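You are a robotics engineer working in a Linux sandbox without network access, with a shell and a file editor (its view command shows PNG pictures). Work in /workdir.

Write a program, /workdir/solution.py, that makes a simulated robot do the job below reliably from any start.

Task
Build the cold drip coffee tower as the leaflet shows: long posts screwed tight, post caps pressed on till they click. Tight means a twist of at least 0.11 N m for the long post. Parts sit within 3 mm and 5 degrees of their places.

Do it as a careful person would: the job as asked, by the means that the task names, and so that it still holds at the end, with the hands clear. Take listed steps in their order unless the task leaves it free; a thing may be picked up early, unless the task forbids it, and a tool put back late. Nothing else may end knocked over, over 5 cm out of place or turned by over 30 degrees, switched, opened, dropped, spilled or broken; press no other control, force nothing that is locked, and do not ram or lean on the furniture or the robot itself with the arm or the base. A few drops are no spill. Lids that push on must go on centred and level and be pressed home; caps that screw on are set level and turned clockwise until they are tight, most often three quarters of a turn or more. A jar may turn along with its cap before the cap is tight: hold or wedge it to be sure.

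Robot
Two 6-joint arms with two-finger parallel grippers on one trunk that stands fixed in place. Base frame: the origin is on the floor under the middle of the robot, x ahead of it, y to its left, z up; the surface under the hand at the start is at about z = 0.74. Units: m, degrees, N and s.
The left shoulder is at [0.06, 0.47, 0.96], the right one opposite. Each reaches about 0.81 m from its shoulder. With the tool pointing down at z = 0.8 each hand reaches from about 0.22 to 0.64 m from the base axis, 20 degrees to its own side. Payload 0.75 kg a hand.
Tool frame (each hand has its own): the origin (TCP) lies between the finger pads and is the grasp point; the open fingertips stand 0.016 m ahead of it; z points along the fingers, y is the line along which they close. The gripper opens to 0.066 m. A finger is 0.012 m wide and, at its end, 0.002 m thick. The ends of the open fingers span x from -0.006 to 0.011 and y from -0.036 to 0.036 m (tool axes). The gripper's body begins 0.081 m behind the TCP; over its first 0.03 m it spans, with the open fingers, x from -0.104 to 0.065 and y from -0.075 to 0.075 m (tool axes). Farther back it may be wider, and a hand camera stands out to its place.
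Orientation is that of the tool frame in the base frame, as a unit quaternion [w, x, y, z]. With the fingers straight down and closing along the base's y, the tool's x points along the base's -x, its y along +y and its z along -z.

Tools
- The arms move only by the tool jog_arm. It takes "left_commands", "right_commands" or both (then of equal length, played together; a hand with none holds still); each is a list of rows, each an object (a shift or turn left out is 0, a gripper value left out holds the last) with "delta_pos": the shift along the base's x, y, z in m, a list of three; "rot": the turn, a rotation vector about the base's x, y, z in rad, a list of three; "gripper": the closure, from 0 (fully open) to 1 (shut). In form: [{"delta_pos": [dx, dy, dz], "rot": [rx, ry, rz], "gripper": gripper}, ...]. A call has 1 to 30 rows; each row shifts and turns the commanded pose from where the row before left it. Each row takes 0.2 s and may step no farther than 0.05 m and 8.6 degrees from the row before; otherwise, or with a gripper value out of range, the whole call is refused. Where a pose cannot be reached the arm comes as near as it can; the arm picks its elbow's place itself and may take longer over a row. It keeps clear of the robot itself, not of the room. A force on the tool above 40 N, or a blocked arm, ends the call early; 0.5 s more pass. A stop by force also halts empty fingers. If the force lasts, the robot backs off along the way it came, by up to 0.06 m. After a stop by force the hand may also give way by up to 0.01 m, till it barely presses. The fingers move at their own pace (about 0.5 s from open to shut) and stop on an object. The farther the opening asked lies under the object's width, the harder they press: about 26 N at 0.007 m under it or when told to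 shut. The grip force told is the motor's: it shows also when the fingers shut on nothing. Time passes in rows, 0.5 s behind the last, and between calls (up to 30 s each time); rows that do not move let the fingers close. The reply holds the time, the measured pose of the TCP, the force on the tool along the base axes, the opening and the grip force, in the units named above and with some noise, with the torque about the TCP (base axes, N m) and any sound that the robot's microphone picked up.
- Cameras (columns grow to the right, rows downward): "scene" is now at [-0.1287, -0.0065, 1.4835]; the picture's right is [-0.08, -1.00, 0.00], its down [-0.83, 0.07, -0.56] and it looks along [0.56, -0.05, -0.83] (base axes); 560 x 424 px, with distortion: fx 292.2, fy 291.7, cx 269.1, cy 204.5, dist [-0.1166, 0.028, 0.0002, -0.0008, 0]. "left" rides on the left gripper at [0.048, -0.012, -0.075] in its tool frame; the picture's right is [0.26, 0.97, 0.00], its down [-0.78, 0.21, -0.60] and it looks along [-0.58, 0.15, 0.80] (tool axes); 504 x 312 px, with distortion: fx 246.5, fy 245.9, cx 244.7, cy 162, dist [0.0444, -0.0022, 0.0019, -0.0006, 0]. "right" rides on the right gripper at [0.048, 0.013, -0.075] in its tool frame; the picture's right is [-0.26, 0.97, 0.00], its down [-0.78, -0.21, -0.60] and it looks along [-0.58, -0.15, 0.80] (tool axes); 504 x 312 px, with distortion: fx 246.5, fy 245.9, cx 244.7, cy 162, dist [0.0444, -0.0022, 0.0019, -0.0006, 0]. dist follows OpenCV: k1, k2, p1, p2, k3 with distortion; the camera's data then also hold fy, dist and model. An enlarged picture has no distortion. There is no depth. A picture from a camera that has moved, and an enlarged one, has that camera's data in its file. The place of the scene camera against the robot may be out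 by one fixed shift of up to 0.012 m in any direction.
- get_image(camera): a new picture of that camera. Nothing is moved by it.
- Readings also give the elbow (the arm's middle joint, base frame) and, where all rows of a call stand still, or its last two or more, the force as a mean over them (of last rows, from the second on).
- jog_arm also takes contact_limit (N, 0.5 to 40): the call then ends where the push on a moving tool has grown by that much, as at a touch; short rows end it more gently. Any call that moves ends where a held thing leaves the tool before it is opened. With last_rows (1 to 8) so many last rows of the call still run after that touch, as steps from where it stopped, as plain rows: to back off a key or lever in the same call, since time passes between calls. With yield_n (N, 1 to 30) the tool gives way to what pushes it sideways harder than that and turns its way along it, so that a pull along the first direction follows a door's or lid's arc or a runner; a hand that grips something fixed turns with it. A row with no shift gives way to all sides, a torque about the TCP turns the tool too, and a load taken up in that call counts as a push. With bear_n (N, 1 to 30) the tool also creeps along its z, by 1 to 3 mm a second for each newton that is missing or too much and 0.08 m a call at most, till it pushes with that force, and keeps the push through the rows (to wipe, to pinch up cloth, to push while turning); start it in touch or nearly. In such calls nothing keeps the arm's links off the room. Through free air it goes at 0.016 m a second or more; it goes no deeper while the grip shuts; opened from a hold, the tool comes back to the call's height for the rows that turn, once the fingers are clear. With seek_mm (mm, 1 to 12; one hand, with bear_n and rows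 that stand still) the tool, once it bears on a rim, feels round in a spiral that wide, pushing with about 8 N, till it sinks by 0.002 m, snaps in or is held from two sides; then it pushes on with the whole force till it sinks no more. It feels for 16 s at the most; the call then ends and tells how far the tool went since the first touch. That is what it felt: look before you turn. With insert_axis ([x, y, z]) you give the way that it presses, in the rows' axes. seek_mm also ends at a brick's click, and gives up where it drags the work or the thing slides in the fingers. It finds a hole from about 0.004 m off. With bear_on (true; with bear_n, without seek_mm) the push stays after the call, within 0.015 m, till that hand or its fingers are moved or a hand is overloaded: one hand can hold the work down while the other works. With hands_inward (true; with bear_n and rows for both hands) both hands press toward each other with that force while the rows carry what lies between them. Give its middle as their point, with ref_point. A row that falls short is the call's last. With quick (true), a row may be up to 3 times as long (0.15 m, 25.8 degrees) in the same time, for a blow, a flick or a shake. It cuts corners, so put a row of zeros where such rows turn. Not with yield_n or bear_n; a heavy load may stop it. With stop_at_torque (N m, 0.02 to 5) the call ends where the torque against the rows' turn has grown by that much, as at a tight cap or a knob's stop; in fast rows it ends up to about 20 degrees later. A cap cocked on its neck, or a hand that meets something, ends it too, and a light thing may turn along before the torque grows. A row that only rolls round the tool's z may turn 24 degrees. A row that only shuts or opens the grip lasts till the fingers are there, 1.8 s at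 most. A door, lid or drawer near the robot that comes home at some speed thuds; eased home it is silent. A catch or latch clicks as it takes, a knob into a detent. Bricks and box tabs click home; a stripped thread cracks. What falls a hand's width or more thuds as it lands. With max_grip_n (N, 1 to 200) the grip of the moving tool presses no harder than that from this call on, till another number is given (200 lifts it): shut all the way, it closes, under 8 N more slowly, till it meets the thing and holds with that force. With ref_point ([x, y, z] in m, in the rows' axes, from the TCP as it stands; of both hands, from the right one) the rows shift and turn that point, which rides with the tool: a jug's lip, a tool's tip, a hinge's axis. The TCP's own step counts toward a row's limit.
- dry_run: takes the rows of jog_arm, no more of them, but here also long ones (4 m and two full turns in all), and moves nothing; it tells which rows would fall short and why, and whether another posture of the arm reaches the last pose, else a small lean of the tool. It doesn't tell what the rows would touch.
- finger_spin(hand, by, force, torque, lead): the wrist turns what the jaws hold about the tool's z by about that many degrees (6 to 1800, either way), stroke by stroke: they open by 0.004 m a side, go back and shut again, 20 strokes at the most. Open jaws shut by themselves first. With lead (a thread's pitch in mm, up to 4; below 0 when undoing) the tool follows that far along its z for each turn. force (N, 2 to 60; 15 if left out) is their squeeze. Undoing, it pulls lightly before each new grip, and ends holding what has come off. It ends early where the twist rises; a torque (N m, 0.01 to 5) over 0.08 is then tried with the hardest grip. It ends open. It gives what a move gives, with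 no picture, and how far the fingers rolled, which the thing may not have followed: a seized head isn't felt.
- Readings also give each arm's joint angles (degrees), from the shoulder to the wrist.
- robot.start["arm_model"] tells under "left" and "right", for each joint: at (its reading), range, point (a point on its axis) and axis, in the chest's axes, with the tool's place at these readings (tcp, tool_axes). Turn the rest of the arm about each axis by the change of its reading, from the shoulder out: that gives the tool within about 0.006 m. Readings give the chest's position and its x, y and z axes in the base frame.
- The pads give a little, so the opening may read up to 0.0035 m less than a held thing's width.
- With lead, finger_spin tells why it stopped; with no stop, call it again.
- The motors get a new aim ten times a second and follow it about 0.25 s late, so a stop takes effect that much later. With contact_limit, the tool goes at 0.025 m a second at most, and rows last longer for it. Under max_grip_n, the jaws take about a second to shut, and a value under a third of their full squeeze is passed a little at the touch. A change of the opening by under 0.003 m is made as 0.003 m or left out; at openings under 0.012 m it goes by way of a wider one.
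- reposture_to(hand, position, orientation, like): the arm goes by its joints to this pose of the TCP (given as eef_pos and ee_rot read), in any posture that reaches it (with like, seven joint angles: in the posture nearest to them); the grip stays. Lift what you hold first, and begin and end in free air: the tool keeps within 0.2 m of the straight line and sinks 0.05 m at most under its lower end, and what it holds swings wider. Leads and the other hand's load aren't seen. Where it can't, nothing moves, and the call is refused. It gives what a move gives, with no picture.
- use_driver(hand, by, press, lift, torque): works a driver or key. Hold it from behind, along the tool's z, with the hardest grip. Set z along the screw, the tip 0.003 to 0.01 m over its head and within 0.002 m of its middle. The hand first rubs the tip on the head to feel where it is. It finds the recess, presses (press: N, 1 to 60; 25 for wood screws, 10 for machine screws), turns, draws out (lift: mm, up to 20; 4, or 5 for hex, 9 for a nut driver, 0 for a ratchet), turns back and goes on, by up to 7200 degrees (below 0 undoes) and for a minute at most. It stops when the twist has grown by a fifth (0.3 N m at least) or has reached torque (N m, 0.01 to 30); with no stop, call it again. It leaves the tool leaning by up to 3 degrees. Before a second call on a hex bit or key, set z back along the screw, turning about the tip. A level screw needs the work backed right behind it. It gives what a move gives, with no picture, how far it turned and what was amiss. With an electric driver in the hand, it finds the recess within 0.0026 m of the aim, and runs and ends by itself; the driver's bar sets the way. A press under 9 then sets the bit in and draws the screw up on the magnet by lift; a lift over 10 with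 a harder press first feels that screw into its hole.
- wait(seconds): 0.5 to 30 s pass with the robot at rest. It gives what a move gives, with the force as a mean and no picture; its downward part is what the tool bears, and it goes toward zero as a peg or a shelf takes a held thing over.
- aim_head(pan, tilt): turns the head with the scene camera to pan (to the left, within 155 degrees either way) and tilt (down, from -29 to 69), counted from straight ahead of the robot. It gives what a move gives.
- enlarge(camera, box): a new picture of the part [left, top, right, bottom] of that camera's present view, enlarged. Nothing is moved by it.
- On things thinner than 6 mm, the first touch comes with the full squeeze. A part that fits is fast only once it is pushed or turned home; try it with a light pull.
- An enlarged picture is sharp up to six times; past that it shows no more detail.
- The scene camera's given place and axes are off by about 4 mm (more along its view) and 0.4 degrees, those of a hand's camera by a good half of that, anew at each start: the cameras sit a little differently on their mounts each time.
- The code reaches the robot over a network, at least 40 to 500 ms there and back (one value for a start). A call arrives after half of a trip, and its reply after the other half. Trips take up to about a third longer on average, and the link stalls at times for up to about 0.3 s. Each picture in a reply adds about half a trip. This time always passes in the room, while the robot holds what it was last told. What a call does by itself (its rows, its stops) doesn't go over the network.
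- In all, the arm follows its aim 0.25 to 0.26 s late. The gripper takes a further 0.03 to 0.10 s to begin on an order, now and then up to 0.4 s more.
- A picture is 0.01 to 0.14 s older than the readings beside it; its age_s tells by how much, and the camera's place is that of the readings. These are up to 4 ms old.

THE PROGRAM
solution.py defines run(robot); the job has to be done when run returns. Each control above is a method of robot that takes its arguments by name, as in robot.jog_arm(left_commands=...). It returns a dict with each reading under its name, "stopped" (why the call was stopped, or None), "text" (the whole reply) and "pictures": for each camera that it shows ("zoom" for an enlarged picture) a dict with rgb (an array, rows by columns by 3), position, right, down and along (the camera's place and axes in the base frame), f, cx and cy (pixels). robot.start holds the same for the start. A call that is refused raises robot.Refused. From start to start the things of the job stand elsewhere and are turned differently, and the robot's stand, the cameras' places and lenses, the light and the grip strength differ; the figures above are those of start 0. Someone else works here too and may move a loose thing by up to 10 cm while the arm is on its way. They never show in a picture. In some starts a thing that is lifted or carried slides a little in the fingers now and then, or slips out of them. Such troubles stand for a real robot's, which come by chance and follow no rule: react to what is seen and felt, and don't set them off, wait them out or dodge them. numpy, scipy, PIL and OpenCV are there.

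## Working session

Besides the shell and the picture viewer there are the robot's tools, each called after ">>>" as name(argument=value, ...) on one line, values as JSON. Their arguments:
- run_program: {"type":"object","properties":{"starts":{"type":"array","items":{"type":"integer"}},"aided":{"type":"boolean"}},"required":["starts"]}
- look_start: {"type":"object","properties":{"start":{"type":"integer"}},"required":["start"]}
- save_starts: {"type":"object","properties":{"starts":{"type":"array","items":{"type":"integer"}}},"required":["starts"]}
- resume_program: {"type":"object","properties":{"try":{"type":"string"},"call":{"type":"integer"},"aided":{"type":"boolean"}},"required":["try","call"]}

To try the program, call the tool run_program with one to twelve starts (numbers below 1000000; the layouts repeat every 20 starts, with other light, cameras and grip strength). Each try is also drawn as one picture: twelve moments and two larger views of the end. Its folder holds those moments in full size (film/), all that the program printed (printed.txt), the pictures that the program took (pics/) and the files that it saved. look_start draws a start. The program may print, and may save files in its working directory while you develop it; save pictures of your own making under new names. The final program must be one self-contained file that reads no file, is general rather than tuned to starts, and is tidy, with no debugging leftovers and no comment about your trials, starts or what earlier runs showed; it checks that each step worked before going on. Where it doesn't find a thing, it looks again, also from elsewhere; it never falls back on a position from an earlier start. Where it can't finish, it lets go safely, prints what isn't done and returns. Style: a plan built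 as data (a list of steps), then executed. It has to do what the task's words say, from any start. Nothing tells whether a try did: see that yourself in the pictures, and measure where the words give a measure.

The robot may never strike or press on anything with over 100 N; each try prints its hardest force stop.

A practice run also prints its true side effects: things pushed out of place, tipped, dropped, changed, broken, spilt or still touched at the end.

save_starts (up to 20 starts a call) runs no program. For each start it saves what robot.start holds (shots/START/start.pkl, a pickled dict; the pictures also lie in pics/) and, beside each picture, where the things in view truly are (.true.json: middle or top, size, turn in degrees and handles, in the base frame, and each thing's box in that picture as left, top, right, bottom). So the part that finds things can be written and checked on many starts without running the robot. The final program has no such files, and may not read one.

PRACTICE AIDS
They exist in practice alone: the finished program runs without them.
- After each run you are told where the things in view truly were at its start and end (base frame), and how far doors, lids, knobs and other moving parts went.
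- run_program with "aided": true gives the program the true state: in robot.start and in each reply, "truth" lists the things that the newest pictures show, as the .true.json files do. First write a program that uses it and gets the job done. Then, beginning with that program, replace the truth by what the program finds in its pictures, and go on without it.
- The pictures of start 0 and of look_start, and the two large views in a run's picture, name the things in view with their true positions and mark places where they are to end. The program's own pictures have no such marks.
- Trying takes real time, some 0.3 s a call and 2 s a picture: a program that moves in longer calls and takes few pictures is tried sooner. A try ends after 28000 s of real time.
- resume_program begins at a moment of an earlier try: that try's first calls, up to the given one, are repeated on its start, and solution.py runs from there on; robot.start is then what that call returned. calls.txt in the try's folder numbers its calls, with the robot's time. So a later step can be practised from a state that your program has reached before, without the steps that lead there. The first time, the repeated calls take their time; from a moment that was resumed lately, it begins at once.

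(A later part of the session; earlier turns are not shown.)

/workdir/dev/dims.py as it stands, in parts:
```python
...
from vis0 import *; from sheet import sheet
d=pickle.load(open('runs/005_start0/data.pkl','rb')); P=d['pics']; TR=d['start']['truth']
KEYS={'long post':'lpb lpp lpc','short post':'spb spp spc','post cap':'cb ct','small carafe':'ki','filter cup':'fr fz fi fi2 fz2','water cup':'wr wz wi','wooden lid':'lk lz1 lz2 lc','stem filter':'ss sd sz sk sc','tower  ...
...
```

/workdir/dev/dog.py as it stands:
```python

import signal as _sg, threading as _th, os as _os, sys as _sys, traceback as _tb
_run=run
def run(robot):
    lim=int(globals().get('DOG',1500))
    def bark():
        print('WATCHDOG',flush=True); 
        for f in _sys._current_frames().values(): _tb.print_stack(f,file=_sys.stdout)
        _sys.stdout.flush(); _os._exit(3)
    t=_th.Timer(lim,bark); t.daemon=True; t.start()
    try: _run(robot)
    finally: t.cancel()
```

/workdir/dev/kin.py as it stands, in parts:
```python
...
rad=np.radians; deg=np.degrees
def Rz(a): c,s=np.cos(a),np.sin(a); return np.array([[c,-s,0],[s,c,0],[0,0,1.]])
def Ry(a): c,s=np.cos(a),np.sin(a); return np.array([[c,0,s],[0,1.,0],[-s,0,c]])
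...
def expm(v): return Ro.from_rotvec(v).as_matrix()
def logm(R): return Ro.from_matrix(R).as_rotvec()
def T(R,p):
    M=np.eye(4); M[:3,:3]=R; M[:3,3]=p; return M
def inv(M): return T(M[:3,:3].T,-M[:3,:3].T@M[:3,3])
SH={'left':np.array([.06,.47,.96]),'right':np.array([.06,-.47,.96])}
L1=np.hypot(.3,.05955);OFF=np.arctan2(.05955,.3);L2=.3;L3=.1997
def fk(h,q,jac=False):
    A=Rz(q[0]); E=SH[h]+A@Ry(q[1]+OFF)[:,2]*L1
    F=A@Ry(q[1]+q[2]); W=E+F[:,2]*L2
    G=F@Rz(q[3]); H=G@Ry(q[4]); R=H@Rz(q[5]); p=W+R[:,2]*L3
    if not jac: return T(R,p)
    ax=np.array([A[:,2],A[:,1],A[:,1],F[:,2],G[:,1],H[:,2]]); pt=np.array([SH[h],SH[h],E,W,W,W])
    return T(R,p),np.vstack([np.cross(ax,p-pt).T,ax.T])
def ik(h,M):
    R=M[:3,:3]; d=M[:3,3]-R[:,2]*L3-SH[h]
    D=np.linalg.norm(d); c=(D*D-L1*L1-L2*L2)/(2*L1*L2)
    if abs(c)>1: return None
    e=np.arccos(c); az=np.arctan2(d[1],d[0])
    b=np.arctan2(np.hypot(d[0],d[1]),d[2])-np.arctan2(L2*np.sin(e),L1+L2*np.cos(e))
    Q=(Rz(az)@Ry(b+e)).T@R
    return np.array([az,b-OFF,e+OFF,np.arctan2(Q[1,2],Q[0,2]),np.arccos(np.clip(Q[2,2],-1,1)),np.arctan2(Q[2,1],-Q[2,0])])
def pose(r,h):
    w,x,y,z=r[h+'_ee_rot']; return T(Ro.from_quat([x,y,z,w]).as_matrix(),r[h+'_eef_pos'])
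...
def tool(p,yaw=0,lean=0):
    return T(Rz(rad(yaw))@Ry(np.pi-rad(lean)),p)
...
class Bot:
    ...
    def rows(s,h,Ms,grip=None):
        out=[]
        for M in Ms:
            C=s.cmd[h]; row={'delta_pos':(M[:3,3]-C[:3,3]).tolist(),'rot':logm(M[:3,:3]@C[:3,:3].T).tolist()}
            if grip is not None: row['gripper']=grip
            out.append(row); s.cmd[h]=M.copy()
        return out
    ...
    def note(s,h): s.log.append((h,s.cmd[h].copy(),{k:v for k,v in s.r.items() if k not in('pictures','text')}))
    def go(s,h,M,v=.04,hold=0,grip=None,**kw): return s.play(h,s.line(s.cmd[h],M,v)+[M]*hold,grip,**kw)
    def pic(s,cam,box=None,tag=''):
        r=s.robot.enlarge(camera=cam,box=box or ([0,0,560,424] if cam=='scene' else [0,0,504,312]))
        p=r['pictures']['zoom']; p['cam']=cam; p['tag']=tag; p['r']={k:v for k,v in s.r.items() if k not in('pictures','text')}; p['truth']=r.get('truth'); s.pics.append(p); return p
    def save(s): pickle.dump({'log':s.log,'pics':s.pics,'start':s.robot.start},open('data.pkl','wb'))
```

```bash
cd /workdir; cat > dev/cal2.py <<'E'
import sys; sys.path.insert(0,'dev')
from kin import *
from scipy.optimize import least_squares
out=pickle.load(open('dev/cal.pkl','rb'))
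def grav(h,q):
    M,J=fk(h,q,True); W=M[:3,3]-M[:3,2]*L3; E=SH[h]+Rz(q[0])@Ry(q[1]+OFF)[:,2]*L1
    ax=J[3:].T; g=np.array([0,0,-9.81]); pts=[SH[h],SH[h],E,W,W,W]; t=np.zeros(6)
    for m,c,n in((.8,(SH[h]+E)/2,2),(.8,(E+W)/2,3),(.9,W+M[:3,2]*.08-M[:3,0]*.01,6)):
        for i in range(n): t[i]+=ax[i]@np.cross(c-pts[i],m*g)
    return t
for model in ('off','off+sag','off+sag+tool','off+sag+gain','off+sag+tool+gain'):
  print('==',model)
  for st in out:
    O=out[st]
    for o in O:
        o['q']=ik(o['h'],pose(o['r'],o['h'])); o['g']=grav(o['h'],o['q']); o['m']=inv(fk(o['h'],o['q']))@o['Cr']; o['L']=np.linalg.cholesky(o['H']).T
    def err(x):
        B=T(Rz(x[0]/100),[0,0,0]); B[:3,3]=x[1:4]/1000+np.array([.44,0,0])-B[:3,:3]@[.44,0,0]; E=[]
        for o in O:
            y=x[4:28] if o['h']=='left' else x[28:52]
            dq=y[:6]/100
            if 'sag' in model: dq=dq+y[12:18]/100*o['g']
            if 'gain' in model: dq=dq+y[18:24]/100*(o['q']-rad([0,30,70,0,80,0]))
            C=fk(o['h'],o['q']+dq)@o['m']@T(expm(y[6:9]/100),y[9:12]/1000)
            D=inv(B@o['C'])@C; E.append(np.r_[logm(D[:3,:3])*100,D[:3,3]*1000])
        return np.array(E)
    k=1 if 'tool' not in model else 10
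    sig=np.r_[.5,.3,.3,.3,np.tile(np.r_[[3]*6,[.3*k]*3,[1.5*k]*3,[2]*6,[1]*6],2)]
    def res(x): return np.r_[(err(x)/[.15,.15,.15,.5,.5,.5]).ravel(),x/sig]
    s=least_squares(res,np.zeros(52),loss='soft_l1'); E=err(s.x)
    print(st,'base',s.x[:4].round(2))
    for h,y,e in(('L',s.x[4:28],E[:22]),('R',s.x[28:],E[22:])):
        print('  ',h,'off',deg(y[:6]/100).round(2),'mount',deg(y[6:9]/100).round(2),y[9:12].round(1),'sag',y[12:18].round(2),'gain',y[18:].round(2),'\n       rms rot',deg(np.sqrt((e[:,:3]**2).mean(0))/100).round(2),'pos',np.sqrt((e[:,3:]**2).mean(0)).round(2))
    if model=='off+sag+tool':
        for o,e in zip(O,E):
            T_=o['C'][:3,:3]@e[3:]; print('      ',o['h'],deg(o['C'][:3,:3]@e[:3]/100).round(2),T_.round(1),o['r'][o['h']+'_wrist_force'])
E
time python dev/cal2.py
```

```text
== off
0 base [-0.75  1.68 -0.    0.07]
   L off [-0.45 -0.25  0.56  0.11 -2.16 -0.04] mount [ 0.53 -0.04 -0.04] [1.3 2.2 3.7] sag [-0. -0.  0.  0. -0.  0.] gain [-0. -0. -0. -0.  0.  0.] 
       rms rot [0.31 0.27 0.2 ] pos [1.41 1.88 1.34]
   R off [-1.33 -0.12  0.23  2.57  0.2  -1.3 ] mount [ 0.42 -0.42 -0.23] [0.6 1.8 1.1] sag [0. 0. 0. 0. 0. 0.] gain [0. 0. 0. 0. 0. 0.] 
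       rms rot [0.18 0.17 0.12] pos [0.91 1.03 0.57]
1 base [-0.04  2.02  0.03  0.12]
   L off [ 0.55  0.18 -0.09 -1.74 -0.39  3.91] mount [0.11 0.01 0.05] [-1.5  1.8 -3.6] sag [ 0. -0. -0. -0. -0.  0.] gain [ 0. -0. -0. -0. -0.  0.] 
       rms rot [0.14 0.46 0.09] pos [2.17 0.92 0.42]
   R off [-0.11 -0.19  0.11  0.35 -0.75 -1.39] mount [ 0.36 -0.02 -0.04] [ 2.2 -0.6  4.2] sag [0. 0. 0. 0. 0. 0.] gain [0. 0. 0. 0. 0. 0.] 
       rms rot [0.13 0.17 0.13] pos [1.07 0.83 0.57]
== off+sag
0 base [-0.83  1.11  0.07  0.11]
   L off [-0.49 -0.71 -0.6   0.15 -2.27 -0.05] mount [ 0.67 -0.04 -0.05] [1.4 1.2 4.2] sag [ 0.    0.07  0.52 -1.14  1.85  0.05] gain [-0. -0.  0. -0.  0. -0.] 
       rms rot [0.31 0.26 0.19] pos [1.47 1.83 1.38]
   R off [-1.27 -0.25  0.62  2.53  0.18 -1.16] mount [ 0.46 -0.38 -0.22] [0.7 1.3 1.4] sag [ 0.    0.01 -0.19 -0.7   1.    0.04] gain [0. 0. 0. 0. 0. 0.] 
       rms rot [0.16 0.16 0.12] pos [0.96 1.06 0.58]
1 base [-0.08  2.33  0.14  0.17]
   L off [ 0.57 -0.25  0.87 -1.66 -0.49  3.93] mount [ 0.3  -0.01  0.03] [-1.3  0.9 -3.3] sag [ 0.    0.09 -0.51 -1.72  1.75  0.03] gain [ 0. -0.  0.  0.  0.  0.] 
       rms rot [0.13 0.43 0.08] pos [2.23 0.94 0.34]
   R off [-0.14  0.01  0.95  0.29 -0.78 -1.38] mount [ 0.39  0.03 -0.01] [ 2.4 -0.8  4.3] sag [ 0.   -0.02 -0.46 -0.56  2.73 -0.29] gain [0. 0. 0. 0. 0. 0.] 
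       rms rot [0.1  0.15 0.13] pos [1.11 0.84 0.59]
== off+sag+tool
0 base [-0.87  1.46  0.08  0.1 ]
   L off [-0.48 -0.82 -0.5   0.18 -2.28  0.01] mount [ 0.73 -0.03 -0.08] [1.6 1.1 4.6] sag [ 0.    0.09  0.48 -1.46  1.91  0.05] gain [-0. -0. -0.  0.  0.  0.] 
       rms rot [0.31 0.26 0.19] pos [1.42 1.84 1.41]
   R off [-1.3  -0.2   0.75  2.55  0.15 -0.59] mount [ 0.5  -0.06 -0.71] [0.2 1.4 1.3] sag [-0.    0.01 -0.25 -1.06  0.72  0.03] gain [0. 0. 0. 0. 0. 0.] 
       rms rot [0.16 0.16 0.12] pos [0.95 1.05 0.58]
       left [-0.02 -0.04  0.1 ] [-0.5 -0.4 -0.1] [-11.2, 19.8, -5.3]
       left [-0.26 -0.87 -0.21] [-1.6 -0.5 -3.3] [12.9, -15.4, -1.1]
       left [-0.17 -0.13 -0.  ] [-0.9  1.  -0.8] [-8.8, 13.8, -3.9]
       left [0.1  0.09 0.07] [-0.1 -0.1  0.5] [10.9, -12.5, -1.5]
       left [-0.04 -0.18  0.13] [-0.2  0.  -0.3] [-9.1, 14.5, -1.8]
       left [-0.37  0.25 -0.39] [ 2.5  1.8 -1. ] [6.5, -7.6, -3.1]
       left [-0.17 -0.26  0.05] [-1.2  1.  -1. ] [-3.9, 7.6, -4.2]
       left [-0.02 -0.03  0.  ] [-0.6  0.3 -0.2] [-8.8, 16.2, -4.7]
       left [-0.02  0.37 -0.12] [2.5 0.5 0.6] [1.2, -3.3, -4.2]
       left [-0.1   0.13 -0.15] [0.8 0.7 0.4] [10.1, -16.5, -0.6]
       left [-0.07  0.92  0.17] [ 3.7 -0.4  1.8] [-5.6, 8.7, -0.4]
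       left [ 0.09  0.16 -0.03] [ 0.3 -0.5  0.6] [9.8, -19.2, -0.7]
       left [0.18 0.05 0.12] [-0.1 -2.3  0.2] [-9.3, 18.2, -3.5]
       left [-0.2  -0.15 -0.25] [-0.1  2.1 -1.7] [7.6, -12.0, -0.5]
       left [ 1.03 -0.44  0.36] [-0.3 -8.6 -1. ] [-12.2, 17.0, -3.7]
       left [-0.01  0.22 -0.11] [0.4 0.7 0.5] [10.3, -16.5, -0.9]
       left [-0.02 -0.11  0.02] [-0.7 -0.2 -0.2] [-10.4, 17.4, -3.2]
       left [0.18 0.04 0.06] [ 0.8 -2.  -0.2] [3.2, -9.3, -1.4]
       left [-0.02  0.32 -0.15] [2.5 0.3 0.6] [-2.9, 2.9, -4.3]
       left [0.05 0.15 0.  ] [ 1.5 -1.2  1.2] [11.4, -9.7, -1.4]
       left [-0.   -0.08  0.06] [-0.5  0.2  0.1] [-10.5, 14.1, -3.1]
       left [ 0.01 -0.06 -0.02] [-0.3  0.  -0.5] [7.9, -9.4, -2.2]
       right [ 0.08  0.06 -0.18] [-0.6  0.3 -0.1] [-9.6, -12.9, -4.0]
       right [-0.16  0.21 -0.07] [ 0.9  0.6 -0.6] [5.6, 14.1, 0.6]
       right [0.03 0.39 0.01] [ 1.3 -0.2  1.3] [-8.8, -11.3, -2.4]
       right [ 0.03 -0.09  0.02] [-0.2 -0.5 -0.9] [7.9, 13.5, -1.3]
       right [-0.35 -0.17  0.02] [-1.4  2.4 -0.9] [-10.5, -19.3, -4.5]
       right [-0.06  0.22  0.09] [ 1.  -0.8  0.3] [5.6, 14.3, -2.4]
       right [-0.06  0.06  0.02] [0.2 0.3 1.6] [-11.8, -12.8, -3.8]
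       right [-0.08  0.08  0.03] [ 0.7 -0.4 -0.2] [6.5, 12.0, -1.7]
       right [ 0.08  0.09 -0.03] [-0.3 -0.1 -0.1] [-10.2, -16.5, -3.0]
       right [ 0.27 -0.57  0.  ] [-2.1 -1.3 -2.2] [7.5, 12.8, -1.4]
       right [0.02 0.08 0.16] [1.  0.1 0.7] [-10.4, -10.4, -3.2]
       right [ 0.02  0.1  -0.2 ] [-0.1  0.4  0.1] [-4.5, -7.8, 1.7]
       right [0.09 0.23 0.  ] [ 1.2 -0.4  0.7] [-11.1, -12.3, -1.7]
       right [0.14 0.13 0.03] [ 0.3 -0.6 -0.2] [-5.3, -9.9, -0.6]
       right [ 0.07 -0.15 -0.03] [-0.9 -0.1 -1. ] [10.1, 16.7, -1.8]
       right [ 0.04 -0.34 -0.18] [-1.8  0.3 -1.2] [9.4, 12.4, -0.6]
       right [0.07 0.13 0.05] [ 0.6 -0.3  0.7] [-11.5, -13.2, -3.0]
       right [0.14 0.01 0.18] [ 0.7 -1.3 -1.5] [6.3, 13.0, -1.2]
       right [-0.05 -0.03 -0.02] [-0.5  0.5 -0.5] [-10.4, -15.1, -1.4]
       right [ 0.01 -0.01 -0.1 ] [-0.5  0.4  0.1] [10.2, 17.1, 0.6]
       right [ 0.   -0.07  0.05] [0.1 0.4 0.8] [7.4, 8.5, -2.2]
       right [-0.01 -0.25 -0.05] [-0.7  0.7  1.5] [13.4, 12.0, 0.1]
1 base [-0.09  2.26  0.08  0.18]
   L off [ 0.57 -0.14  0.7  -1.66 -0.59  2.19] mount [ 0.36 -1.05  1.43] [ 0.2  1.1 -3.8] sag [-0.    0.07 -0.44 -2.19  1.68  0.  ] gain [-0.  0.  0.  0.  0.  0.] 
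       rms rot [0.13 0.43 0.08] pos [2.26 0.92 0.35]
   R off [-0.14 -0.21  1.26  0.28 -0.64 -0.79] mount [ 0.42  0.38 -0.47] [ 1.9 -1.6  5.2] sag [ 0.    0.01 -0.66 -0.84  3.06 -0.27] gain [0. 0. 0. 0. 0. 0.] 
       rms rot [0.1  0.15 0.12] pos [1.11 0.81 0.67]
       left [ 0.04 -0.12  0.05] [-1.2 -0.4 -0.1] [-14.3, 19.1, -5.7]
       left [-0.09 -0.01  0.07] [-0.6  0.2 -0.6] [12.1, -17.2, 0.8]
       left [ 0.06 -0.    0.02] [ 0.  -0.5  0.2] [-12.3, 17.7, -4.1]
       left [ 0.07  0.24 -0.08] [0.9 0.1 0.3] [9.1, -18.4, -1.5]
       left [ 0.02 -0.12  0.06] [-0.8 -0.2 -0.8] [-13.9, 21.7, -2.7]
       left [ 0.07 -0.07  0.08] [-0.5 -0.2 -0.1] [13.1, -15.2, -1.4]
       left [-0.11  1.38 -1.01] [8.8 1.  0.5] [-18.2, 18.4, -4.5]
       left [-0.04 -0.11  0.  ] [-0.1  0.1 -0.5] [10.6, -13.0, -2.1]
       left [-0.29  0.51 -0.3 ] [3.2 1.4 0.2] [-12.5, 14.8, -3.5]
       left [-0.34  0.34 -0.31] [ 2.3  1.6 -0.3] [11.8, -16.8, 0.2]
       left [-0.02  0.02 -0.02] [-0.2 -0.  -0.5] [-9.0, 15.6, -0.2]
       left [ 0.1  -0.23 -0.07] [-0.4 -0.5  0.7] [-13.4, 12.8, -1.9]
       left [ 0.28  0.3  -0.15] [ 2.4 -1.7  1.4] [-12.0, 12.7, -4.9]
       left [ 0.09  0.31 -0.14] [ 2.  -0.7  1.6] [16.2, -16.9, 0.1]
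       left [-0.04 -0.12  0.04] [-0.7 -0.2 -0.8] [-12.3, 19.1, -3.8]
       left [-0.03 -0.21  0.16] [-0.5 -0.8  1.4] [12.3, -10.3, -1.3]
       left [-0.02 -0.22  0.06] [-1.3 -0.3 -0.4] [-12.3, 17.1, -3.3]
       left [-0.1  -0.04  0.  ] [-0.1  0.6 -1.5] [9.4, -11.8, -2.1]
       left [-0.    0.1  -0.19] [0.7 0.1 0.3] [-13.0, 17.8, -3.7]
       left [0.1  0.17 0.  ] [ 0.4  0.3 -0.1] [9.1, -12.2, -2.0]
       left [0.12 0.19 0.08] [ 0.1 -0.7  0.6] [-14.3, 18.7, -4.5]
       left [ 0.13  0.13 -0.02] [ 0.3 -0.2  0.3] [9.0, -15.6, -1.4]
       right [ 0.12  0.29 -0.02] [ 2.1 -0.3  0.2] [-12.3, -12.0, -4.0]
       right [-0.07 -0.09 -0.05] [-0.8  0.1 -0.4] [-9.8, -12.4, -1.4]
       right [-0.07  0.11 -0.17] [0.2 0.1 0.7] [-4.8, -3.9, 1.3]
       right [-0.01  0.19  0.03] [ 1.  -0.3 -0.4] [-10.8, -17.6, -2.9]
       right [ 0.03 -0.09  0.09] [-0.4 -0.2 -0.8] [13.7, 18.6, -1.2]
       right [-0.01 -0.18  0.08] [-1.3 -0.7 -1.7] [9.4, 11.9, 0.1]
       right [-0.13  0.3  -0.13] [1.2 0.5 1.1] [-14.4, -14.7, -2.3]
       right [0.06 0.17 0.25] [ 1.5 -2.6 -1.7] [8.9, 13.7, -1.3]
       right [-0.01  0.02  0.03] [ 0.   0.5 -0.4] [-13.2, -17.3, -2.9]
       right [-0.04 -0.11 -0.01] [-0.9 -0.  -0.5] [13.6, 18.8, -1.0]
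       right [ 0.02  0.14 -0.16] [0.9 0.  0.3] [9.7, 8.9, -3.1]
       right [ 0.01 -0.05 -0.21] [0.  0.5 0.6] [15.4, 11.0, 0.9]
       right [ 0.01  0.1  -0.04] [ 0.7 -0.3  0.4] [-12.5, -12.9, -3.4]
       right [-0.01 -0.03 -0.22] [-0.2  0.5  0.5] [12.9, 11.6, -0.1]
       right [-0.01  0.04  0.02] [ 0.5 -0.1  0.9] [-15.2, -14.8, -5.0]
       right [-0.03  0.04  0.02] [0.6 0.3 0.3] [15.4, 13.7, 0.2]
       right [ 0.13 -0.08  0.1 ] [-0.9 -0.4 -0.9] [-12.3, -16.0, -3.5]
       right [-0.15 -0.25 -0.16] [-1.7  0.8  0.3] [10.6, 8.2, -2.6]
       right [ 0.05 -0.01  0.12] [-0.8 -0.2 -0.2] [-12.6, -16.7, -4.4]
       right [-0.04 -0.41 -0.02] [-2.3  0.3 -0. ] [13.8, 13.0, 0.6]
       right [ 0.   -0.05  0.04] [-0.4 -0.  -0.2] [-12.8, -15.8, -3.0]
       right [ 0.02  0.17 -0.08] [ 2.4  0.4 -0.8] [-11.4, -21.8, -3.9]
== off+sag+gain
0 base [-0.92  0.41  0.03  0.14]
   L off [-0.36 -0.63  0.42  0.17 -2.47 -0.06] mount [ 0.63 -0.07 -0.06] [1.2 1.8 4. ] sag [ 0.    0.03  0.21 -0.87  2.5   0.04] gain [ 0.32 -0.45 -0.69  0.11 -0.08  0.09] 
       rms rot [0.31 0.26 0.19] pos [1.44 1.83 1.32]
   R off [-1.45  0.16  1.61  2.53 -0.   -1.05] mount [ 0.42 -0.36 -0.23] [1.  1.9 1.3] sag [-0.   -0.1  -0.48  0.02  0.33 -0.03] gain [ 0.42 -0.5  -1.28  0.4  -1.09  0.04] 
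       rms rot [0.17 0.16 0.12] pos [0.88 0.94 0.58]
1 base [-0.1   0.88  0.08  0.17]
   L off [ 0.38 -0.4   0.74 -1.71 -0.48  3.86] mount [0.29 0.02 0.05] [-1.5  0.6 -3.3] sag [ 0.    0.09 -0.37 -0.89  0.51 -0.02] gain [-0.16 -0.27 -0.35  0.37 -0.7  -0.12] 
       rms rot [0.14 0.42 0.08] pos [2.27 0.92 0.34]
   R off [-0.57  0.46  2.32  0.26 -1.06 -1.22] mount [ 0.41  0.03 -0.01] [ 2.5 -0.1  4.7] sag [-0.   -0.2  -0.8  -0.72  1.64 -0.08] gain [ 1.09 -0.26 -1.44  1.   -1.32  0.38] 
       rms rot [0.09 0.15 0.11] pos [1.08 0.73 0.53]
== off+sag+tool+gain
0 base [-1.    0.53  0.04  0.14]
   L off [-0.11 -1.05  0.35  0.2  -2.38 -0.  ] mount [ 0.67 -0.06 -0.12] [1.4 1.4 5.5] sag [ 0.    0.07  0.28 -1.04  2.54  0.04] gain [ 0.81 -0.38 -0.54  0.07 -0.1   0.15] 
       rms rot [0.31 0.26 0.19] pos [1.37 1.87 1.36]
   R off [-1.57  0.1   1.68  2.55 -0.01 -0.51] mount [ 0.46 -0.09 -0.66] [0.7 2.  1.5] sag [-0.   -0.1  -0.49 -0.43 -0.08 -0.04] gain [ 0.62 -0.51 -1.25  0.37 -1.16  0.08] 
       rms rot [0.17 0.16 0.12] pos [0.88 0.93 0.58]
1 base [-0.05  0.71  0.03  0.19]
   L off [ 0.09  0.12  0.65 -1.71 -0.72  2.11] mount [ 0.35 -1.01  1.47] [-0.2  1.2 -5.2] sag [-0.    0.02 -0.33 -1.55  0.34 -0.02] gain [-0.72 -0.37 -0.63  0.3  -0.8  -0.15] 
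       rms rot [0.14 0.42 0.08] pos [2.27 0.89 0.34]
   R off [-0.8   0.16  2.37  0.25 -0.85 -0.68] mount [ 0.45  0.36 -0.44] [ 1.9 -1.   6.3] sag [-0.   -0.17 -0.85 -1.15  1.61 -0.09] gain [ 1.59 -0.15 -1.36  0.76 -1.43  0.43] 
       rms rot [0.09 0.15 0.11] pos [1.07 0.73 0.53]
real	0m51.199s
user	1m4.818s
sys	0m0.255s
```

```bash
cd /workdir; cat > dev/fr.py <<'E'
import sys; sys.path.insert(0,'dev')
from kin import *
exec(open('dev/cal2.py').read().split("out=pickle")[0]); 
src=open('dev/cal2.py').read(); exec(src[src.index('def grav'):src.index('for model')])
for run in ('004_start0','004_start1','005_start0'):
    d=pickle.load(open(f'runs/{run}/data.pkl','rb'))
    for hh in SH:
        X=[];prev=None
        for h,C,r in d['log']:
            if h!=hh: continue
            qc=ik(h,C); q=ik(h,pose(r,h))
            if qc is None or q is None: continue
            _,J=fk(h,q,True); tau=J.T@np.r_[r[h+'_wrist_force'],r[h+'_torque']]
            if prev is not None: X.append((deg(qc-q),deg(q-prev),tau,grav(h,q),deg(q)))
            prev=q
        e,dq,tau,g,q=map(np.array,zip(*X))
        print(run,hh,len(e))
        for j in range(6):
            m=abs(dq[:,j])>2
            A=np.c_[np.sign(dq[m,j]),np.ones(m.sum())]; c=np.linalg.lstsq(A,e[m,j],rcond=None)[0]
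            A2=np.c_[A,A[:,0]*abs(g[m,j]),g[m,j]]; c2=np.linalg.lstsq(A2,e[m,j],rcond=None)[0]
            B=np.c_[rad(e[:,j]),np.ones(len(e))]; k=np.linalg.lstsq(B,tau[:,j],rcond=None)[0]
            print('   j',j,'n',m.sum(),'dead,bias',c.round(2),'res %.2f'%np.std(A@c-e[m,j]),'| load',c2.round(2),'res %.2f'%np.std(A2@c2-e[m,j]),'| K,t0',k.round(2),'res %.2f'%np.std(B@k-tau[:,j]), 'tau fr %.2f'%np.mean(tau[m,j]*A[:,0]))
E
python dev/fr.py
```

```text
004_start0 left 23
   j 0 n 21 dead,bias [-0.05 -0.25] res 0.16 | load [-0.05 -0.25  0.    0.  ] res 0.16 | K,t0 [-32.91  -0.1 ] res 0.28 tau fr 0.05
   j 1 n 17 dead,bias [ 0.7  -0.15] res 0.57 | load [ 0.16  1.17  0.09 -0.18] res 0.46 | K,t0 [33.86  1.33] res 0.94 tau fr 0.77
   j 2 n 21 dead,bias [ 0.54 -0.93] res 0.79 | load [-13.59  25.3    3.61  -6.8 ] res 0.72 | K,t0 [-114.46   -1.16] res 3.74 tau fr -3.67
   j 3 n 13 dead,bias [-0.09  0.72] res 0.40 | load [-0.21  0.69  7.34  7.88] res 0.26 | K,t0 [ 1.11 -0.05] res 0.15 tau fr -0.08
   j 4 n 20 dead,bias [0.25 0.19] res 0.79 | load [-0.97 -1.02 16.   16.  ] res 0.70 | K,t0 [73.62 -0.06] res 2.72 tau fr 2.85
   j 5 n 22 dead,bias [-0.04 -0.38] res 0.32 | load [ -0.28  -0.36 180.75  83.68] res 0.30 | K,t0 [-2.63 -0.01] res 0.03 tau fr 0.01
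004_start0 right 23
   j 0 n 21 dead,bias [0.04 0.23] res 0.16 | load [0.04 0.23 0.   0.  ] res 0.16 | K,t0 [-27.51   0.29] res 0.29 tau fr -0.02
   j 1 n 19 dead,bias [ 0.44 -0.31] res 0.59 | load [-4.84 -3.66  0.66  0.37] res 0.42 | K,t0 [32.66  0.92] res 0.76 tau fr 0.63
   j 2 n 22 dead,bias [0.15 0.44] res 0.88 | load [-42.42  37.48  11.01  -9.56] res 0.67 | K,t0 [-45.73   0.32] res 4.05 tau fr -4.11
   j 3 n 18 dead,bias [ 0.05 -0.95] res 0.38 | load [ 0.14 -0.97  0.9   3.41] res 0.30 | K,t0 [-7.34 -0.07] res 0.14 tau fr -0.05
   j 4 n 23 dead,bias [-0.24 -0.91] res 0.92 | load [-1.08 -2.45 17.97 21.92] res 0.59 | K,t0 [11.47  0.16] res 2.95 tau fr 1.51
   j 5 n 23 dead,bias [0.31 0.53] res 0.33 | load [  0.36   0.52 -42.63 -15.52] res 0.33 | K,t0 [0.53 0.02] res 0.02 tau fr -0.00
004_start1 left 23
   j 0 n 16 dead,bias [-0.03 -0.26] res 0.11 | load [-0.03 -0.26  0.    0.  ] res 0.11 | K,t0 [-22.28  -0.13] res 0.34 tau fr -0.01
   j 1 n 21 dead,bias [ 0.78 -0.37] res 0.51 | load [-0.44  0.25  0.16 -0.09] res 0.42 | K,t0 [62.47  1.76] res 0.85 tau fr 1.13
   j 2 n 23 dead,bias [ 0.43 -0.56] res 0.86 | load [-77.78  81.92  20.1  -21.21] res 0.62 | K,t0 [-127.8    -0.55] res 4.23 tau fr -4.62
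   j 3 n 16 dead,bias [0.03 0.87] res 0.28 | load [0.07 0.75 0.78 2.49] res 0.23 | K,t0 [-10.61   0.13] res 0.11 tau fr -0.03
   j 4 n 21 dead,bias [ 0.22 -0.14] res 0.75 | load [-0.89 -1.57 17.18 18.93] res 0.56 | K,t0 [81.37  0.88] res 3.49 tau fr 3.12
   j 5 n 23 dead,bias [ 0.17 -0.42] res 0.36 | load [  0.21  -0.29 -15.48  76.36] res 0.35 | K,t0 [-0.93 -0.01] res 0.04 tau fr 0.00
004_start1 right 23
   j 0 n 23 dead,bias [0.01 0.35] res 0.15 | load [0.01 0.35 0.   0.  ] res 0.15 | K,t0 [13.59 -0.11] res 0.37 tau fr 0.05
   j 1 n 22 dead,bias [ 0.82 -1.02] res 0.72 | load [-6.17 -5.4   0.83  0.47] res 0.53 | K,t0 [43.68  1.67] res 0.84 tau fr 1.00
   j 2 n 22 dead,bias [0.5  1.42] res 1.13 | load [-43.83  62.19  11.37 -15.68] res 0.86 | K,t0 [-97.52   2.8 ] res 4.08 tau fr -4.48
   j 3 n 16 dead,bias [ 0.09 -0.93] res 0.35 | load [ 0.22 -0.84  0.38  3.05] res 0.23 | K,t0 [1.69 0.08] res 0.12 tau fr -0.08
   j 4 n 20 dead,bias [ 0.14 -1.76] res 1.21 | load [-0.22 -3.92 12.67 30.15] res 0.52 | K,t0 [61.96  2.08] res 3.28 tau fr 1.72
   j 5 n 23 dead,bias [0.16 0.44] res 0.24 | load [  0.21   0.42 -19.15   4.82] res 0.23 | K,t0 [ 0.46 -0.01] res 0.02 tau fr -0.00
005_start0 left 49
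   j 0 n 18 dead,bias [ 0.08 -0.35] res 0.26 | load [ 0.08 -0.35  0.    0.  ] res 0.26 | K,t0 [8.49 0.1 ] res 0.25 tau fr 0.04
   j 1 n 31 dead,bias [0.36 0.4 ] res 0.45 | load [ 0.16  1.02  0.09 -0.16] res 0.36 | K,t0 [-71.25   0.81] res 0.90 tau fr -0.47
   j 2 n 38 dead,bias [ 0.37 -0.4 ] res 0.50 | load [ 1.75 -4.47 -0.36  1.12] res 0.45 | K,t0 [-127.7    -0.25] res 1.83 tau fr -2.04
   j 3 n 16 dead,bias [0.27 0.67] res 0.21 | load [0.1  0.56 7.54 4.52] res 0.20 | K,t0 [-12.46   0.15] res 0.12 tau fr -0.03
   j 4 n 37 dead,bias [0.19 0.  ] res 0.37 | load [ 0.25  0.04 -0.45 -0.85] res 0.34 | K,t0 [44.55  0.24] res 1.11 tau fr 0.08
   j 5 n 19 dead,bias [ 0.16 -0.35] res 0.44 | load [ -0.18  -0.18 560.83 402.49] res 0.35 | K,t0 [2.87 0.  ] res 0.04 tau fr 0.02
005_start0 right 31
   j 0 n 11 dead,bias [-0.03  0.44] res 0.15 | load [-0.03  0.44  0.    0.  ] res 0.15 | K,t0 [-2.47 -0.  ] res 0.37 tau fr 0.09
   j 1 n 15 dead,bias [0.46 0.34] res 0.54 | load [ 0.92  1.24 -0.05 -0.18] res 0.46 | K,t0 [-50.72   0.64] res 0.97 tau fr -0.46
   j 2 n 21 dead,bias [0.22 0.21] res 0.52 | load [ 1.69 -1.68 -0.39  0.51] res 0.51 | K,t0 [-68.82   1.27] res 1.60 tau fr -1.39
   j 3 n 11 dead,bias [ 0.32 -1.01] res 0.53 | load [ 0.   -1.01  1.8  -1.8 ] res 0.21 | K,t0 [-13.03  -0.28] res 0.16 tau fr -0.12
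   j 4 n 21 dead,bias [ 0.21 -0.63] res 0.46 | load [-0.25 -0.55  2.52 -0.13] res 0.43 | K,t0 [40.79  0.84] res 1.01 tau fr -0.06
   j 5 n 11 dead,bias [0.42 0.27] res 0.70 | load [  -3.1     1.56 2458.39 -365.01] res 0.44 | K,t0 [0.56 0.  ] res 0.03 tau fr 0.01
```

```bash
cd /workdir; cat > dev/e3.py <<'E'
DOG=600
def run(robot):
    b=Bot(robot); tr=b.r['truth']
    base=np.array([t['centre'] for t in tr if 'base' in t['name']][0])
    def both(Q,n=1):
        b.r=robot.jog_arm(**{h+'_commands':b.rows(h,[fk(h,Q[h])]*n) for h in SH})
        for h in SH: b.note(h)
    P=[{'left':tool([.3,.35,.95],-20,0),'right':tool(base+[-.05,-.04,.14],40,0)},
       {'left':tool([.40,.2,1.0],-40,30),'right':tool([.40,-.25,1.0],40,30)},
       {'left':tool([.22,.45,.9],0,0),'right':tool([.25,-.4,1.05],0,0)}]
    for k,p in enumerate(P):
        for h in SH: b.go(h,p[h])
        q0={h:ik(h,p[h]) for h in SH}
        sg=np.array([1,1,-1,1,1,1]) if k!=1 else np.array([1,-1,-1,-1,1,1])
        for a in [2,1.6,1.2,.8,.4,0,-.4,-.8,-1.2,-1.6,-2,-1.6,-1.2,-.8,-.4,0,.4,.8,1.2,1.6,2]:
            both({h:q0[h]+rad(a)*sg for h in SH},2)
            if k==0: b.pic('right',[110,0,400,180])
        both({h:q0[h]-rad(2)*sg for h in SH},1)
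        for i in range(5): both({h:q0[h]-rad(2)*sg for h in SH},1)
    b.save()
E
cat dev/kin.py dev/e3.py dev/dog.py > solution.py
```

```text
(no output)
```

>>> run_program(starts=[0,3,6], aided=true)

```text
start 0: the program crashed; ended at 48 s after 45 calls; force stops 0; side effects: none; picture: runs/006_start0/film.png
truly, at the start (base frame, m): drip tower base middle [0.418, -0.008, 0.765], turned -91.0 degrees; small carafe middle [0.274, 0.172, 0.781], turned -13.0 degrees; short post middle [0.465, -0.179, 0.794], turned -91.0 degrees; tower shelf middle [0.406, 0.37, 0.753], turned 125.0 degrees; short post middle [0.464, -0.239, 0.794], turned -91.0 degrees; tower shelf middle [0.332, -0.369, 0.754], turned -39.0 degrees; filter cup middle [0.372, 0.233, 0.776], turned -91.0 degrees; stem filter middle [0.255, 0.281, 0.779], turned 75.0 degrees; water cup middle [0.39, -0.161, 0.784], turned -20.0 degrees; wooden lid middle [0.329, -0.251, 0.762], turned -91.0 degrees; long post middle [0.471, 0.161, 0.806], turned -91.0 degrees; post cap middle [0.506, -0.016, 0.757], turned 38.0 degrees; long post middle [0.472, 0.221, 0.806], turned -91.0 degrees; post cap middle [0.289, 0.1, 0.757], turned -165.0 degrees; grey drying mat middle [0.373, -0.007, 0.749], turned -91.0 degrees; coffee tower leaflet middle [0.634, 0.022, 0.873], turned -90.0 degrees
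truly, at the end (base frame, m): drip tower base middle [0.418, -0.008, 0.765], turned -91.0 degrees; small carafe middle [0.274, 0.172, 0.781], turned -13.0 degrees; short post middle [0.465, -0.179, 0.794], turned -91.0 degrees; tower shelf middle [0.406, 0.37, 0.753], turned 125.0 degrees; short post middle [0.464, -0.239, 0.794], turned -91.0 degrees; tower shelf middle [0.332, -0.369, 0.754], turned -39.0 degrees; filter cup middle [0.372, 0.233, 0.776], turned -91.0 degrees; stem filter middle [0.255, 0.281, 0.779], turned 75.0 degrees; water cup middle [0.39, -0.161, 0.784], turned -20.0 degrees; wooden lid middle [0.329, -0.251, 0.762], turned -91.0 degrees; long post middle [0.471, 0.161, 0.806], turned -91.0 degrees; post cap middle [0.506, -0.016, 0.757], turned 38.0 degrees; long post middle [0.472, 0.221, 0.806], turned -91.0 degrees; post cap middle [0.289, 0.1, 0.757], turned -165.0 degrees; grey drying mat middle [0.373, -0.007, 0.749], turned -91.0 degrees; coffee tower leaflet middle [0.634, 0.022, 0.873], turned -90.0 degrees
Traceback (most recent call last):
  File "solution.py", line 94, in run
    try: _run(robot)
         ~~~~^^^^^^^
  File "solution.py", line 81, in run
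    both({h:q0[h]-rad(2)*sg for h in SH},1)
    ~~~~^^^^^^^^^^^^^^^^^^^^^^^^^^^^^^^^^^^
  File "solution.py", line 69, in both
    b.r=robot.jog_arm(**{h+'_commands':b.rows(h,[fk(h,Q[h])]*n) for h in SH})
        ~~~~~~~~~~~~~^^^^^^^^^^^^^^^^^^^^^^^^^^^^^^^^^^^^^^^^^^^^^^^^^^^^^^^^
Refused: row 1 steps farther than a row can; nothing moved

start 3: the program crashed; ended at 90 s after 74 calls; force stops 0; side effects: none; picture: runs/006_start3/film.png
truly, at the start (base frame, m): drip tower base middle [0.477, -0.146, 0.765], turned 89.0 degrees; small carafe middle [0.322, -0.022, 0.781], turned 34.0 degrees; short post middle [0.52, -0.31, 0.794], turned -90.0 degrees; tower shelf middle [0.423, 0.236, 0.753], turned -166.0 degrees; short post middle [0.52, -0.37, 0.794], turned -90.0 degrees; tower shelf middle [0.475, -0.519, 0.753], turned 144.0 degrees; filter cup middle [0.463, 0.071, 0.776], turned -109.0 degrees; stem filter middle [0.291, 0.047, 0.779], turned 90.0 degrees; water cup middle [0.366, -0.137, 0.784], turned 44.0 degrees; wooden lid middle [0.457, -0.383, 0.762], turned -164.0 degrees; long post middle [0.52, 0.03, 0.806], turned -90.0 degrees; post cap middle [0.364, 0.06, 0.757], turned -137.0 degrees; long post middle [0.52, 0.09, 0.806], turned -90.0 degrees; post cap middle [0.308, -0.447, 0.757], turned -37.0 degrees; grey drying mat middle [0.425, -0.14, 0.749], turned -90.0 degrees; coffee tower leaflet middle [0.69, -0.129, 0.873], turned -89.0 degrees
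truly, at the end (base frame, m): drip tower base middle [0.477, -0.146, 0.765], turned 89.0 degrees; small carafe middle [0.322, -0.022, 0.781], turned 34.0 degrees; short post middle [0.52, -0.31, 0.794], turned -90.0 degrees; tower shelf middle [0.423, 0.236, 0.753], turned -166.0 degrees; short post middle [0.52, -0.37, 0.794], turned -90.0 degrees; tower shelf middle [0.475, -0.519, 0.753], turned 144.0 degrees; filter cup middle [0.463, 0.071, 0.776], turned -109.0 degrees; stem filter middle [0.291, 0.047, 0.779], turned 90.0 degrees; water cup middle [0.366, -0.137, 0.784], turned 44.0 degrees; wooden lid middle [0.457, -0.383, 0.762], turned -164.0 degrees; long post middle [0.52, 0.03, 0.806], turned -90.0 degrees; post cap middle [0.364, 0.06, 0.757], turned -137.0 degrees; long post middle [0.52, 0.09, 0.806], turned -90.0 degrees; post cap middle [0.308, -0.447, 0.757], turned -37.0 degrees; grey drying mat middle [0.425, -0.14, 0.749], turned -90.0 degrees; coffee tower leaflet middle [0.69, -0.129, 0.873], turned -89.0 degrees
Traceback (most recent call last):
  File "solution.py", line 94, in run
    try: _run(robot)
         ~~~~^^^^^^^
  File "solution.py", line 81, in run
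    both({h:q0[h]-rad(2)*sg for h in SH},1)
    ~~~~^^^^^^^^^^^^^^^^^^^^^^^^^^^^^^^^^^^
  File "solution.py", line 69, in both
    b.r=robot.jog_arm(**{h+'_commands':b.rows(h,[fk(h,Q[h])]*n) for h in SH})
        ~~~~~~~~~~~~~^^^^^^^^^^^^^^^^^^^^^^^^^^^^^^^^^^^^^^^^^^^^^^^^^^^^^^^^
Refused: row 1 steps farther than a row can; nothing moved

start 6: the program crashed; ended at 63 s after 74 calls; force stops 0; side effects: none; picture: runs/006_start6/film.png
truly, at the start (base frame, m): drip tower base middle [0.421, -0.185, 0.765], turned -89.0 degrees; small carafe middle [0.283, -0.015, 0.781], turned -53.0 degrees; short post middle [0.472, -0.354, 0.794], turned -89.0 degrees; tower shelf middle [0.395, 0.181, 0.754], turned -14.0 degrees; short post middle [0.473, -0.414, 0.794], turned -89.0 degrees; tower shelf middle [0.443, -0.523, 0.754], turned -25.0 degrees; filter cup middle [0.387, 0.037, 0.776], turned 61.0 degrees; stem filter middle [0.312, -0.092, 0.779], turned 71.0 degrees; water cup middle [0.265, -0.414, 0.784], turned 133.0 degrees; wooden lid middle [0.402, -0.364, 0.762], turned -152.0 degrees; long post middle [0.469, -0.014, 0.806], turned -89.0 degrees; post cap middle [0.264, -0.278, 0.757], turned -135.0 degrees; long post middle [0.468, 0.046, 0.806], turned -89.0 degrees; post cap middle [0.295, -0.193, 0.757], turned -69.0 degrees; grey drying mat middle [0.376, -0.185, 0.749], turned -89.0 degrees; coffee tower leaflet middle [0.638, -0.198, 0.873], turned -89.0 degrees
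truly, at the end (base frame, m): drip tower base middle [0.421, -0.185, 0.765], turned -89.0 degrees; small carafe middle [0.283, -0.015, 0.781], turned -53.0 degrees; short post middle [0.472, -0.354, 0.794], turned -89.0 degrees; tower shelf middle [0.395, 0.181, 0.754], turned -14.0 degrees; short post middle [0.473, -0.414, 0.794], turned -89.0 degrees; tower shelf middle [0.443, -0.523, 0.754], turned -25.0 degrees; filter cup middle [0.387, 0.037, 0.776], turned 61.0 degrees; stem filter middle [0.312, -0.092, 0.779], turned 71.0 degrees; water cup middle [0.265, -0.414, 0.784], turned 133.0 degrees; wooden lid middle [0.402, -0.364, 0.762], turned -152.0 degrees; long post middle [0.469, -0.014, 0.806], turned -89.0 degrees; post cap middle [0.264, -0.278, 0.757], turned -135.0 degrees; long post middle [0.468, 0.046, 0.806], turned -89.0 degrees; post cap middle [0.295, -0.193, 0.757], turned -69.0 degrees; grey drying mat middle [0.376, -0.185, 0.749], turned -89.0 degrees; coffee tower leaflet middle [0.638, -0.198, 0.873], turned -89.0 degrees
Traceback (most recent call last):
  File "solution.py", line 94, in run
    try: _run(robot)
         ~~~~^^^^^^^
  File "solution.py", line 81, in run
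    both({h:q0[h]-rad(2)*sg for h in SH},1)
    ~~~~^^^^^^^^^^^^^^^^^^^^^^^^^^^^^^^^^^^
  File "solution.py", line 69, in both
    b.r=robot.jog_arm(**{h+'_commands':b.rows(h,[fk(h,Q[h])]*n) for h in SH})
        ~~~~~~~~~~~~~^^^^^^^^^^^^^^^^^^^^^^^^^^^^^^^^^^^^^^^^^^^^^^^^^^^^^^^^
Refused: row 1 steps farther than a row can; nothing moved
```

```bash
cd /workdir; cat > dev/fr2.py <<'E'
import sys; sys.path.insert(0,'dev')
from kin import *
np.set_printoptions(precision=2)
for run in sys.argv[1:]:
    d=pickle.load(open(f'runs/{run}/data.pkl','rb'))
    L=[l for l in d['log'] if l[0]=='left']; R=[l for l in d['log'] if l[0]=='right']
    for h in SH: print(h,'start tilt',deg(logm(pose(d['start'],h)[:3,:3]@Ry(np.pi).T)),d['start'][h+'_eef_pos'])
    for a,b in zip(L,R):
        s=''
        for h,C,r in(a,b):
            qc=ik(h,C); q=ik(h,pose(r,h)); s+='%s %s F%s | '%(deg(qc[1:3]).round(1),deg(qc-q),np.round(r[h+'_wrist_force']).astype(int))
        print(r['time_s'],s)
E
python dev/fr2.py 006_start0
```

```text
Traceback (most recent call last):
  File "/workdir/dev/fr2.py", line 5, in <module>
    d=pickle.load(open(f'runs/{run}/data.pkl','rb'))
                  ~~~~^^^^^^^^^^^^^^^^^^^^^^^^^^^^^
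FileNotFoundError: [Errno 2] No such file or directory: 'runs/006_start0/data.pkl'
```

```bash
cd /workdir; python - <<'E'
s=open('dev/e3.py').read()
s=s.replace("        both({h:q0[h]-rad(2)*sg for h in SH},1)\n        for","        both(q0,1); both({h:q0[h]-rad(2)*sg for h in SH},1); b.save()\n        for")
open('dev/e3.py','w').write(s)
E
cat dev/kin.py dev/e3.py dev/dog.py > solution.py
```

```text
(no output)
```

>>> run_program(starts=[3,6], aided=true)

```text
start 3: the program ran to its end; ended at 142 s after 111 calls; force stops 0; side effects: none; picture: runs/007_start3/film.png
truly, at the start (base frame, m): drip tower base middle [0.477, -0.146, 0.765], turned 89.0 degrees; small carafe middle [0.322, -0.022, 0.781], turned 34.0 degrees; short post middle [0.52, -0.31, 0.794], turned -90.0 degrees; tower shelf middle [0.423, 0.236, 0.753], turned -166.0 degrees; short post middle [0.52, -0.37, 0.794], turned -90.0 degrees; tower shelf middle [0.475, -0.519, 0.753], turned 144.0 degrees; filter cup middle [0.463, 0.071, 0.776], turned -109.0 degrees; stem filter middle [0.291, 0.047, 0.779], turned 90.0 degrees; water cup middle [0.366, -0.137, 0.784], turned 44.0 degrees; wooden lid middle [0.457, -0.383, 0.762], turned -164.0 degrees; long post middle [0.52, 0.03, 0.806], turned -90.0 degrees; post cap middle [0.364, 0.06, 0.757], turned -137.0 degrees; long post middle [0.52, 0.09, 0.806], turned -90.0 degrees; post cap middle [0.308, -0.447, 0.757], turned -37.0 degrees; grey drying mat middle [0.425, -0.14, 0.749], turned -90.0 degrees; coffee tower leaflet middle [0.69, -0.129, 0.873], turned -89.0 degrees
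truly, at the end (base frame, m): drip tower base middle [0.477, -0.146, 0.765], turned 89.0 degrees; small carafe middle [0.322, -0.022, 0.781], turned 34.0 degrees; short post middle [0.52, -0.31, 0.794], turned -90.0 degrees; tower shelf middle [0.423, 0.236, 0.753], turned -166.0 degrees; short post middle [0.52, -0.37, 0.794], turned -90.0 degrees; tower shelf middle [0.475, -0.519, 0.753], turned 144.0 degrees; filter cup middle [0.463, 0.071, 0.776], turned -109.0 degrees; stem filter middle [0.291, 0.047, 0.779], turned 90.0 degrees; water cup middle [0.366, -0.137, 0.784], turned 44.0 degrees; wooden lid middle [0.457, -0.383, 0.762], turned -164.0 degrees; long post middle [0.52, 0.03, 0.806], turned -90.0 degrees; post cap middle [0.364, 0.06, 0.757], turned -137.0 degrees; long post middle [0.52, 0.09, 0.806], turned -90.0 degrees; post cap middle [0.308, -0.447, 0.757], turned -37.0 degrees; grey drying mat middle [0.425, -0.14, 0.749], turned -90.0 degrees

start 6: the program ran to its end; ended at 101 s after 111 calls; force stops 0; side effects: none; picture: runs/007_start6/film.png
truly, at the start (base frame, m): drip tower base middle [0.421, -0.185, 0.765], turned -89.0 degrees; small carafe middle [0.283, -0.015, 0.781], turned -53.0 degrees; short post middle [0.472, -0.354, 0.794], turned -89.0 degrees; tower shelf middle [0.395, 0.181, 0.754], turned -14.0 degrees; short post middle [0.473, -0.414, 0.794], turned -89.0 degrees; tower shelf middle [0.443, -0.523, 0.754], turned -25.0 degrees; filter cup middle [0.387, 0.037, 0.776], turned 61.0 degrees; stem filter middle [0.312, -0.092, 0.779], turned 71.0 degrees; water cup middle [0.265, -0.414, 0.784], turned 133.0 degrees; wooden lid middle [0.402, -0.364, 0.762], turned -152.0 degrees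; long post middle [0.469, -0.014, 0.806], turned -89.0 degrees; post cap middle [0.264, -0.278, 0.757], turned -135.0 degrees; long post middle [0.468, 0.046, 0.806], turned -89.0 degrees; post cap middle [0.295, -0.193, 0.757], turned -69.0 degrees; grey drying mat middle [0.376, -0.185, 0.749], turned -89.0 degrees; coffee tower leaflet middle [0.638, -0.198, 0.873], turned -89.0 degrees
truly, at the end (base frame, m): drip tower base middle [0.421, -0.185, 0.765], turned -89.0 degrees; small carafe middle [0.283, -0.015, 0.781], turned -53.0 degrees; short post middle [0.472, -0.354, 0.794], turned -89.0 degrees; tower shelf middle [0.395, 0.181, 0.754], turned -14.0 degrees; short post middle [0.473, -0.414, 0.794], turned -89.0 degrees; tower shelf middle [0.443, -0.523, 0.754], turned -25.0 degrees; filter cup middle [0.387, 0.037, 0.776], turned 61.0 degrees; stem filter middle [0.312, -0.092, 0.779], turned 71.0 degrees; water cup middle [0.265, -0.414, 0.784], turned 133.0 degrees; wooden lid middle [0.402, -0.364, 0.762], turned -152.0 degrees; long post middle [0.469, -0.014, 0.806], turned -89.0 degrees; post cap middle [0.264, -0.278, 0.757], turned -135.0 degrees; long post middle [0.468, 0.046, 0.806], turned -89.0 degrees; post cap middle [0.295, -0.193, 0.757], turned -69.0 degrees; grey drying mat middle [0.376, -0.185, 0.749], turned -89.0 degrees
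```

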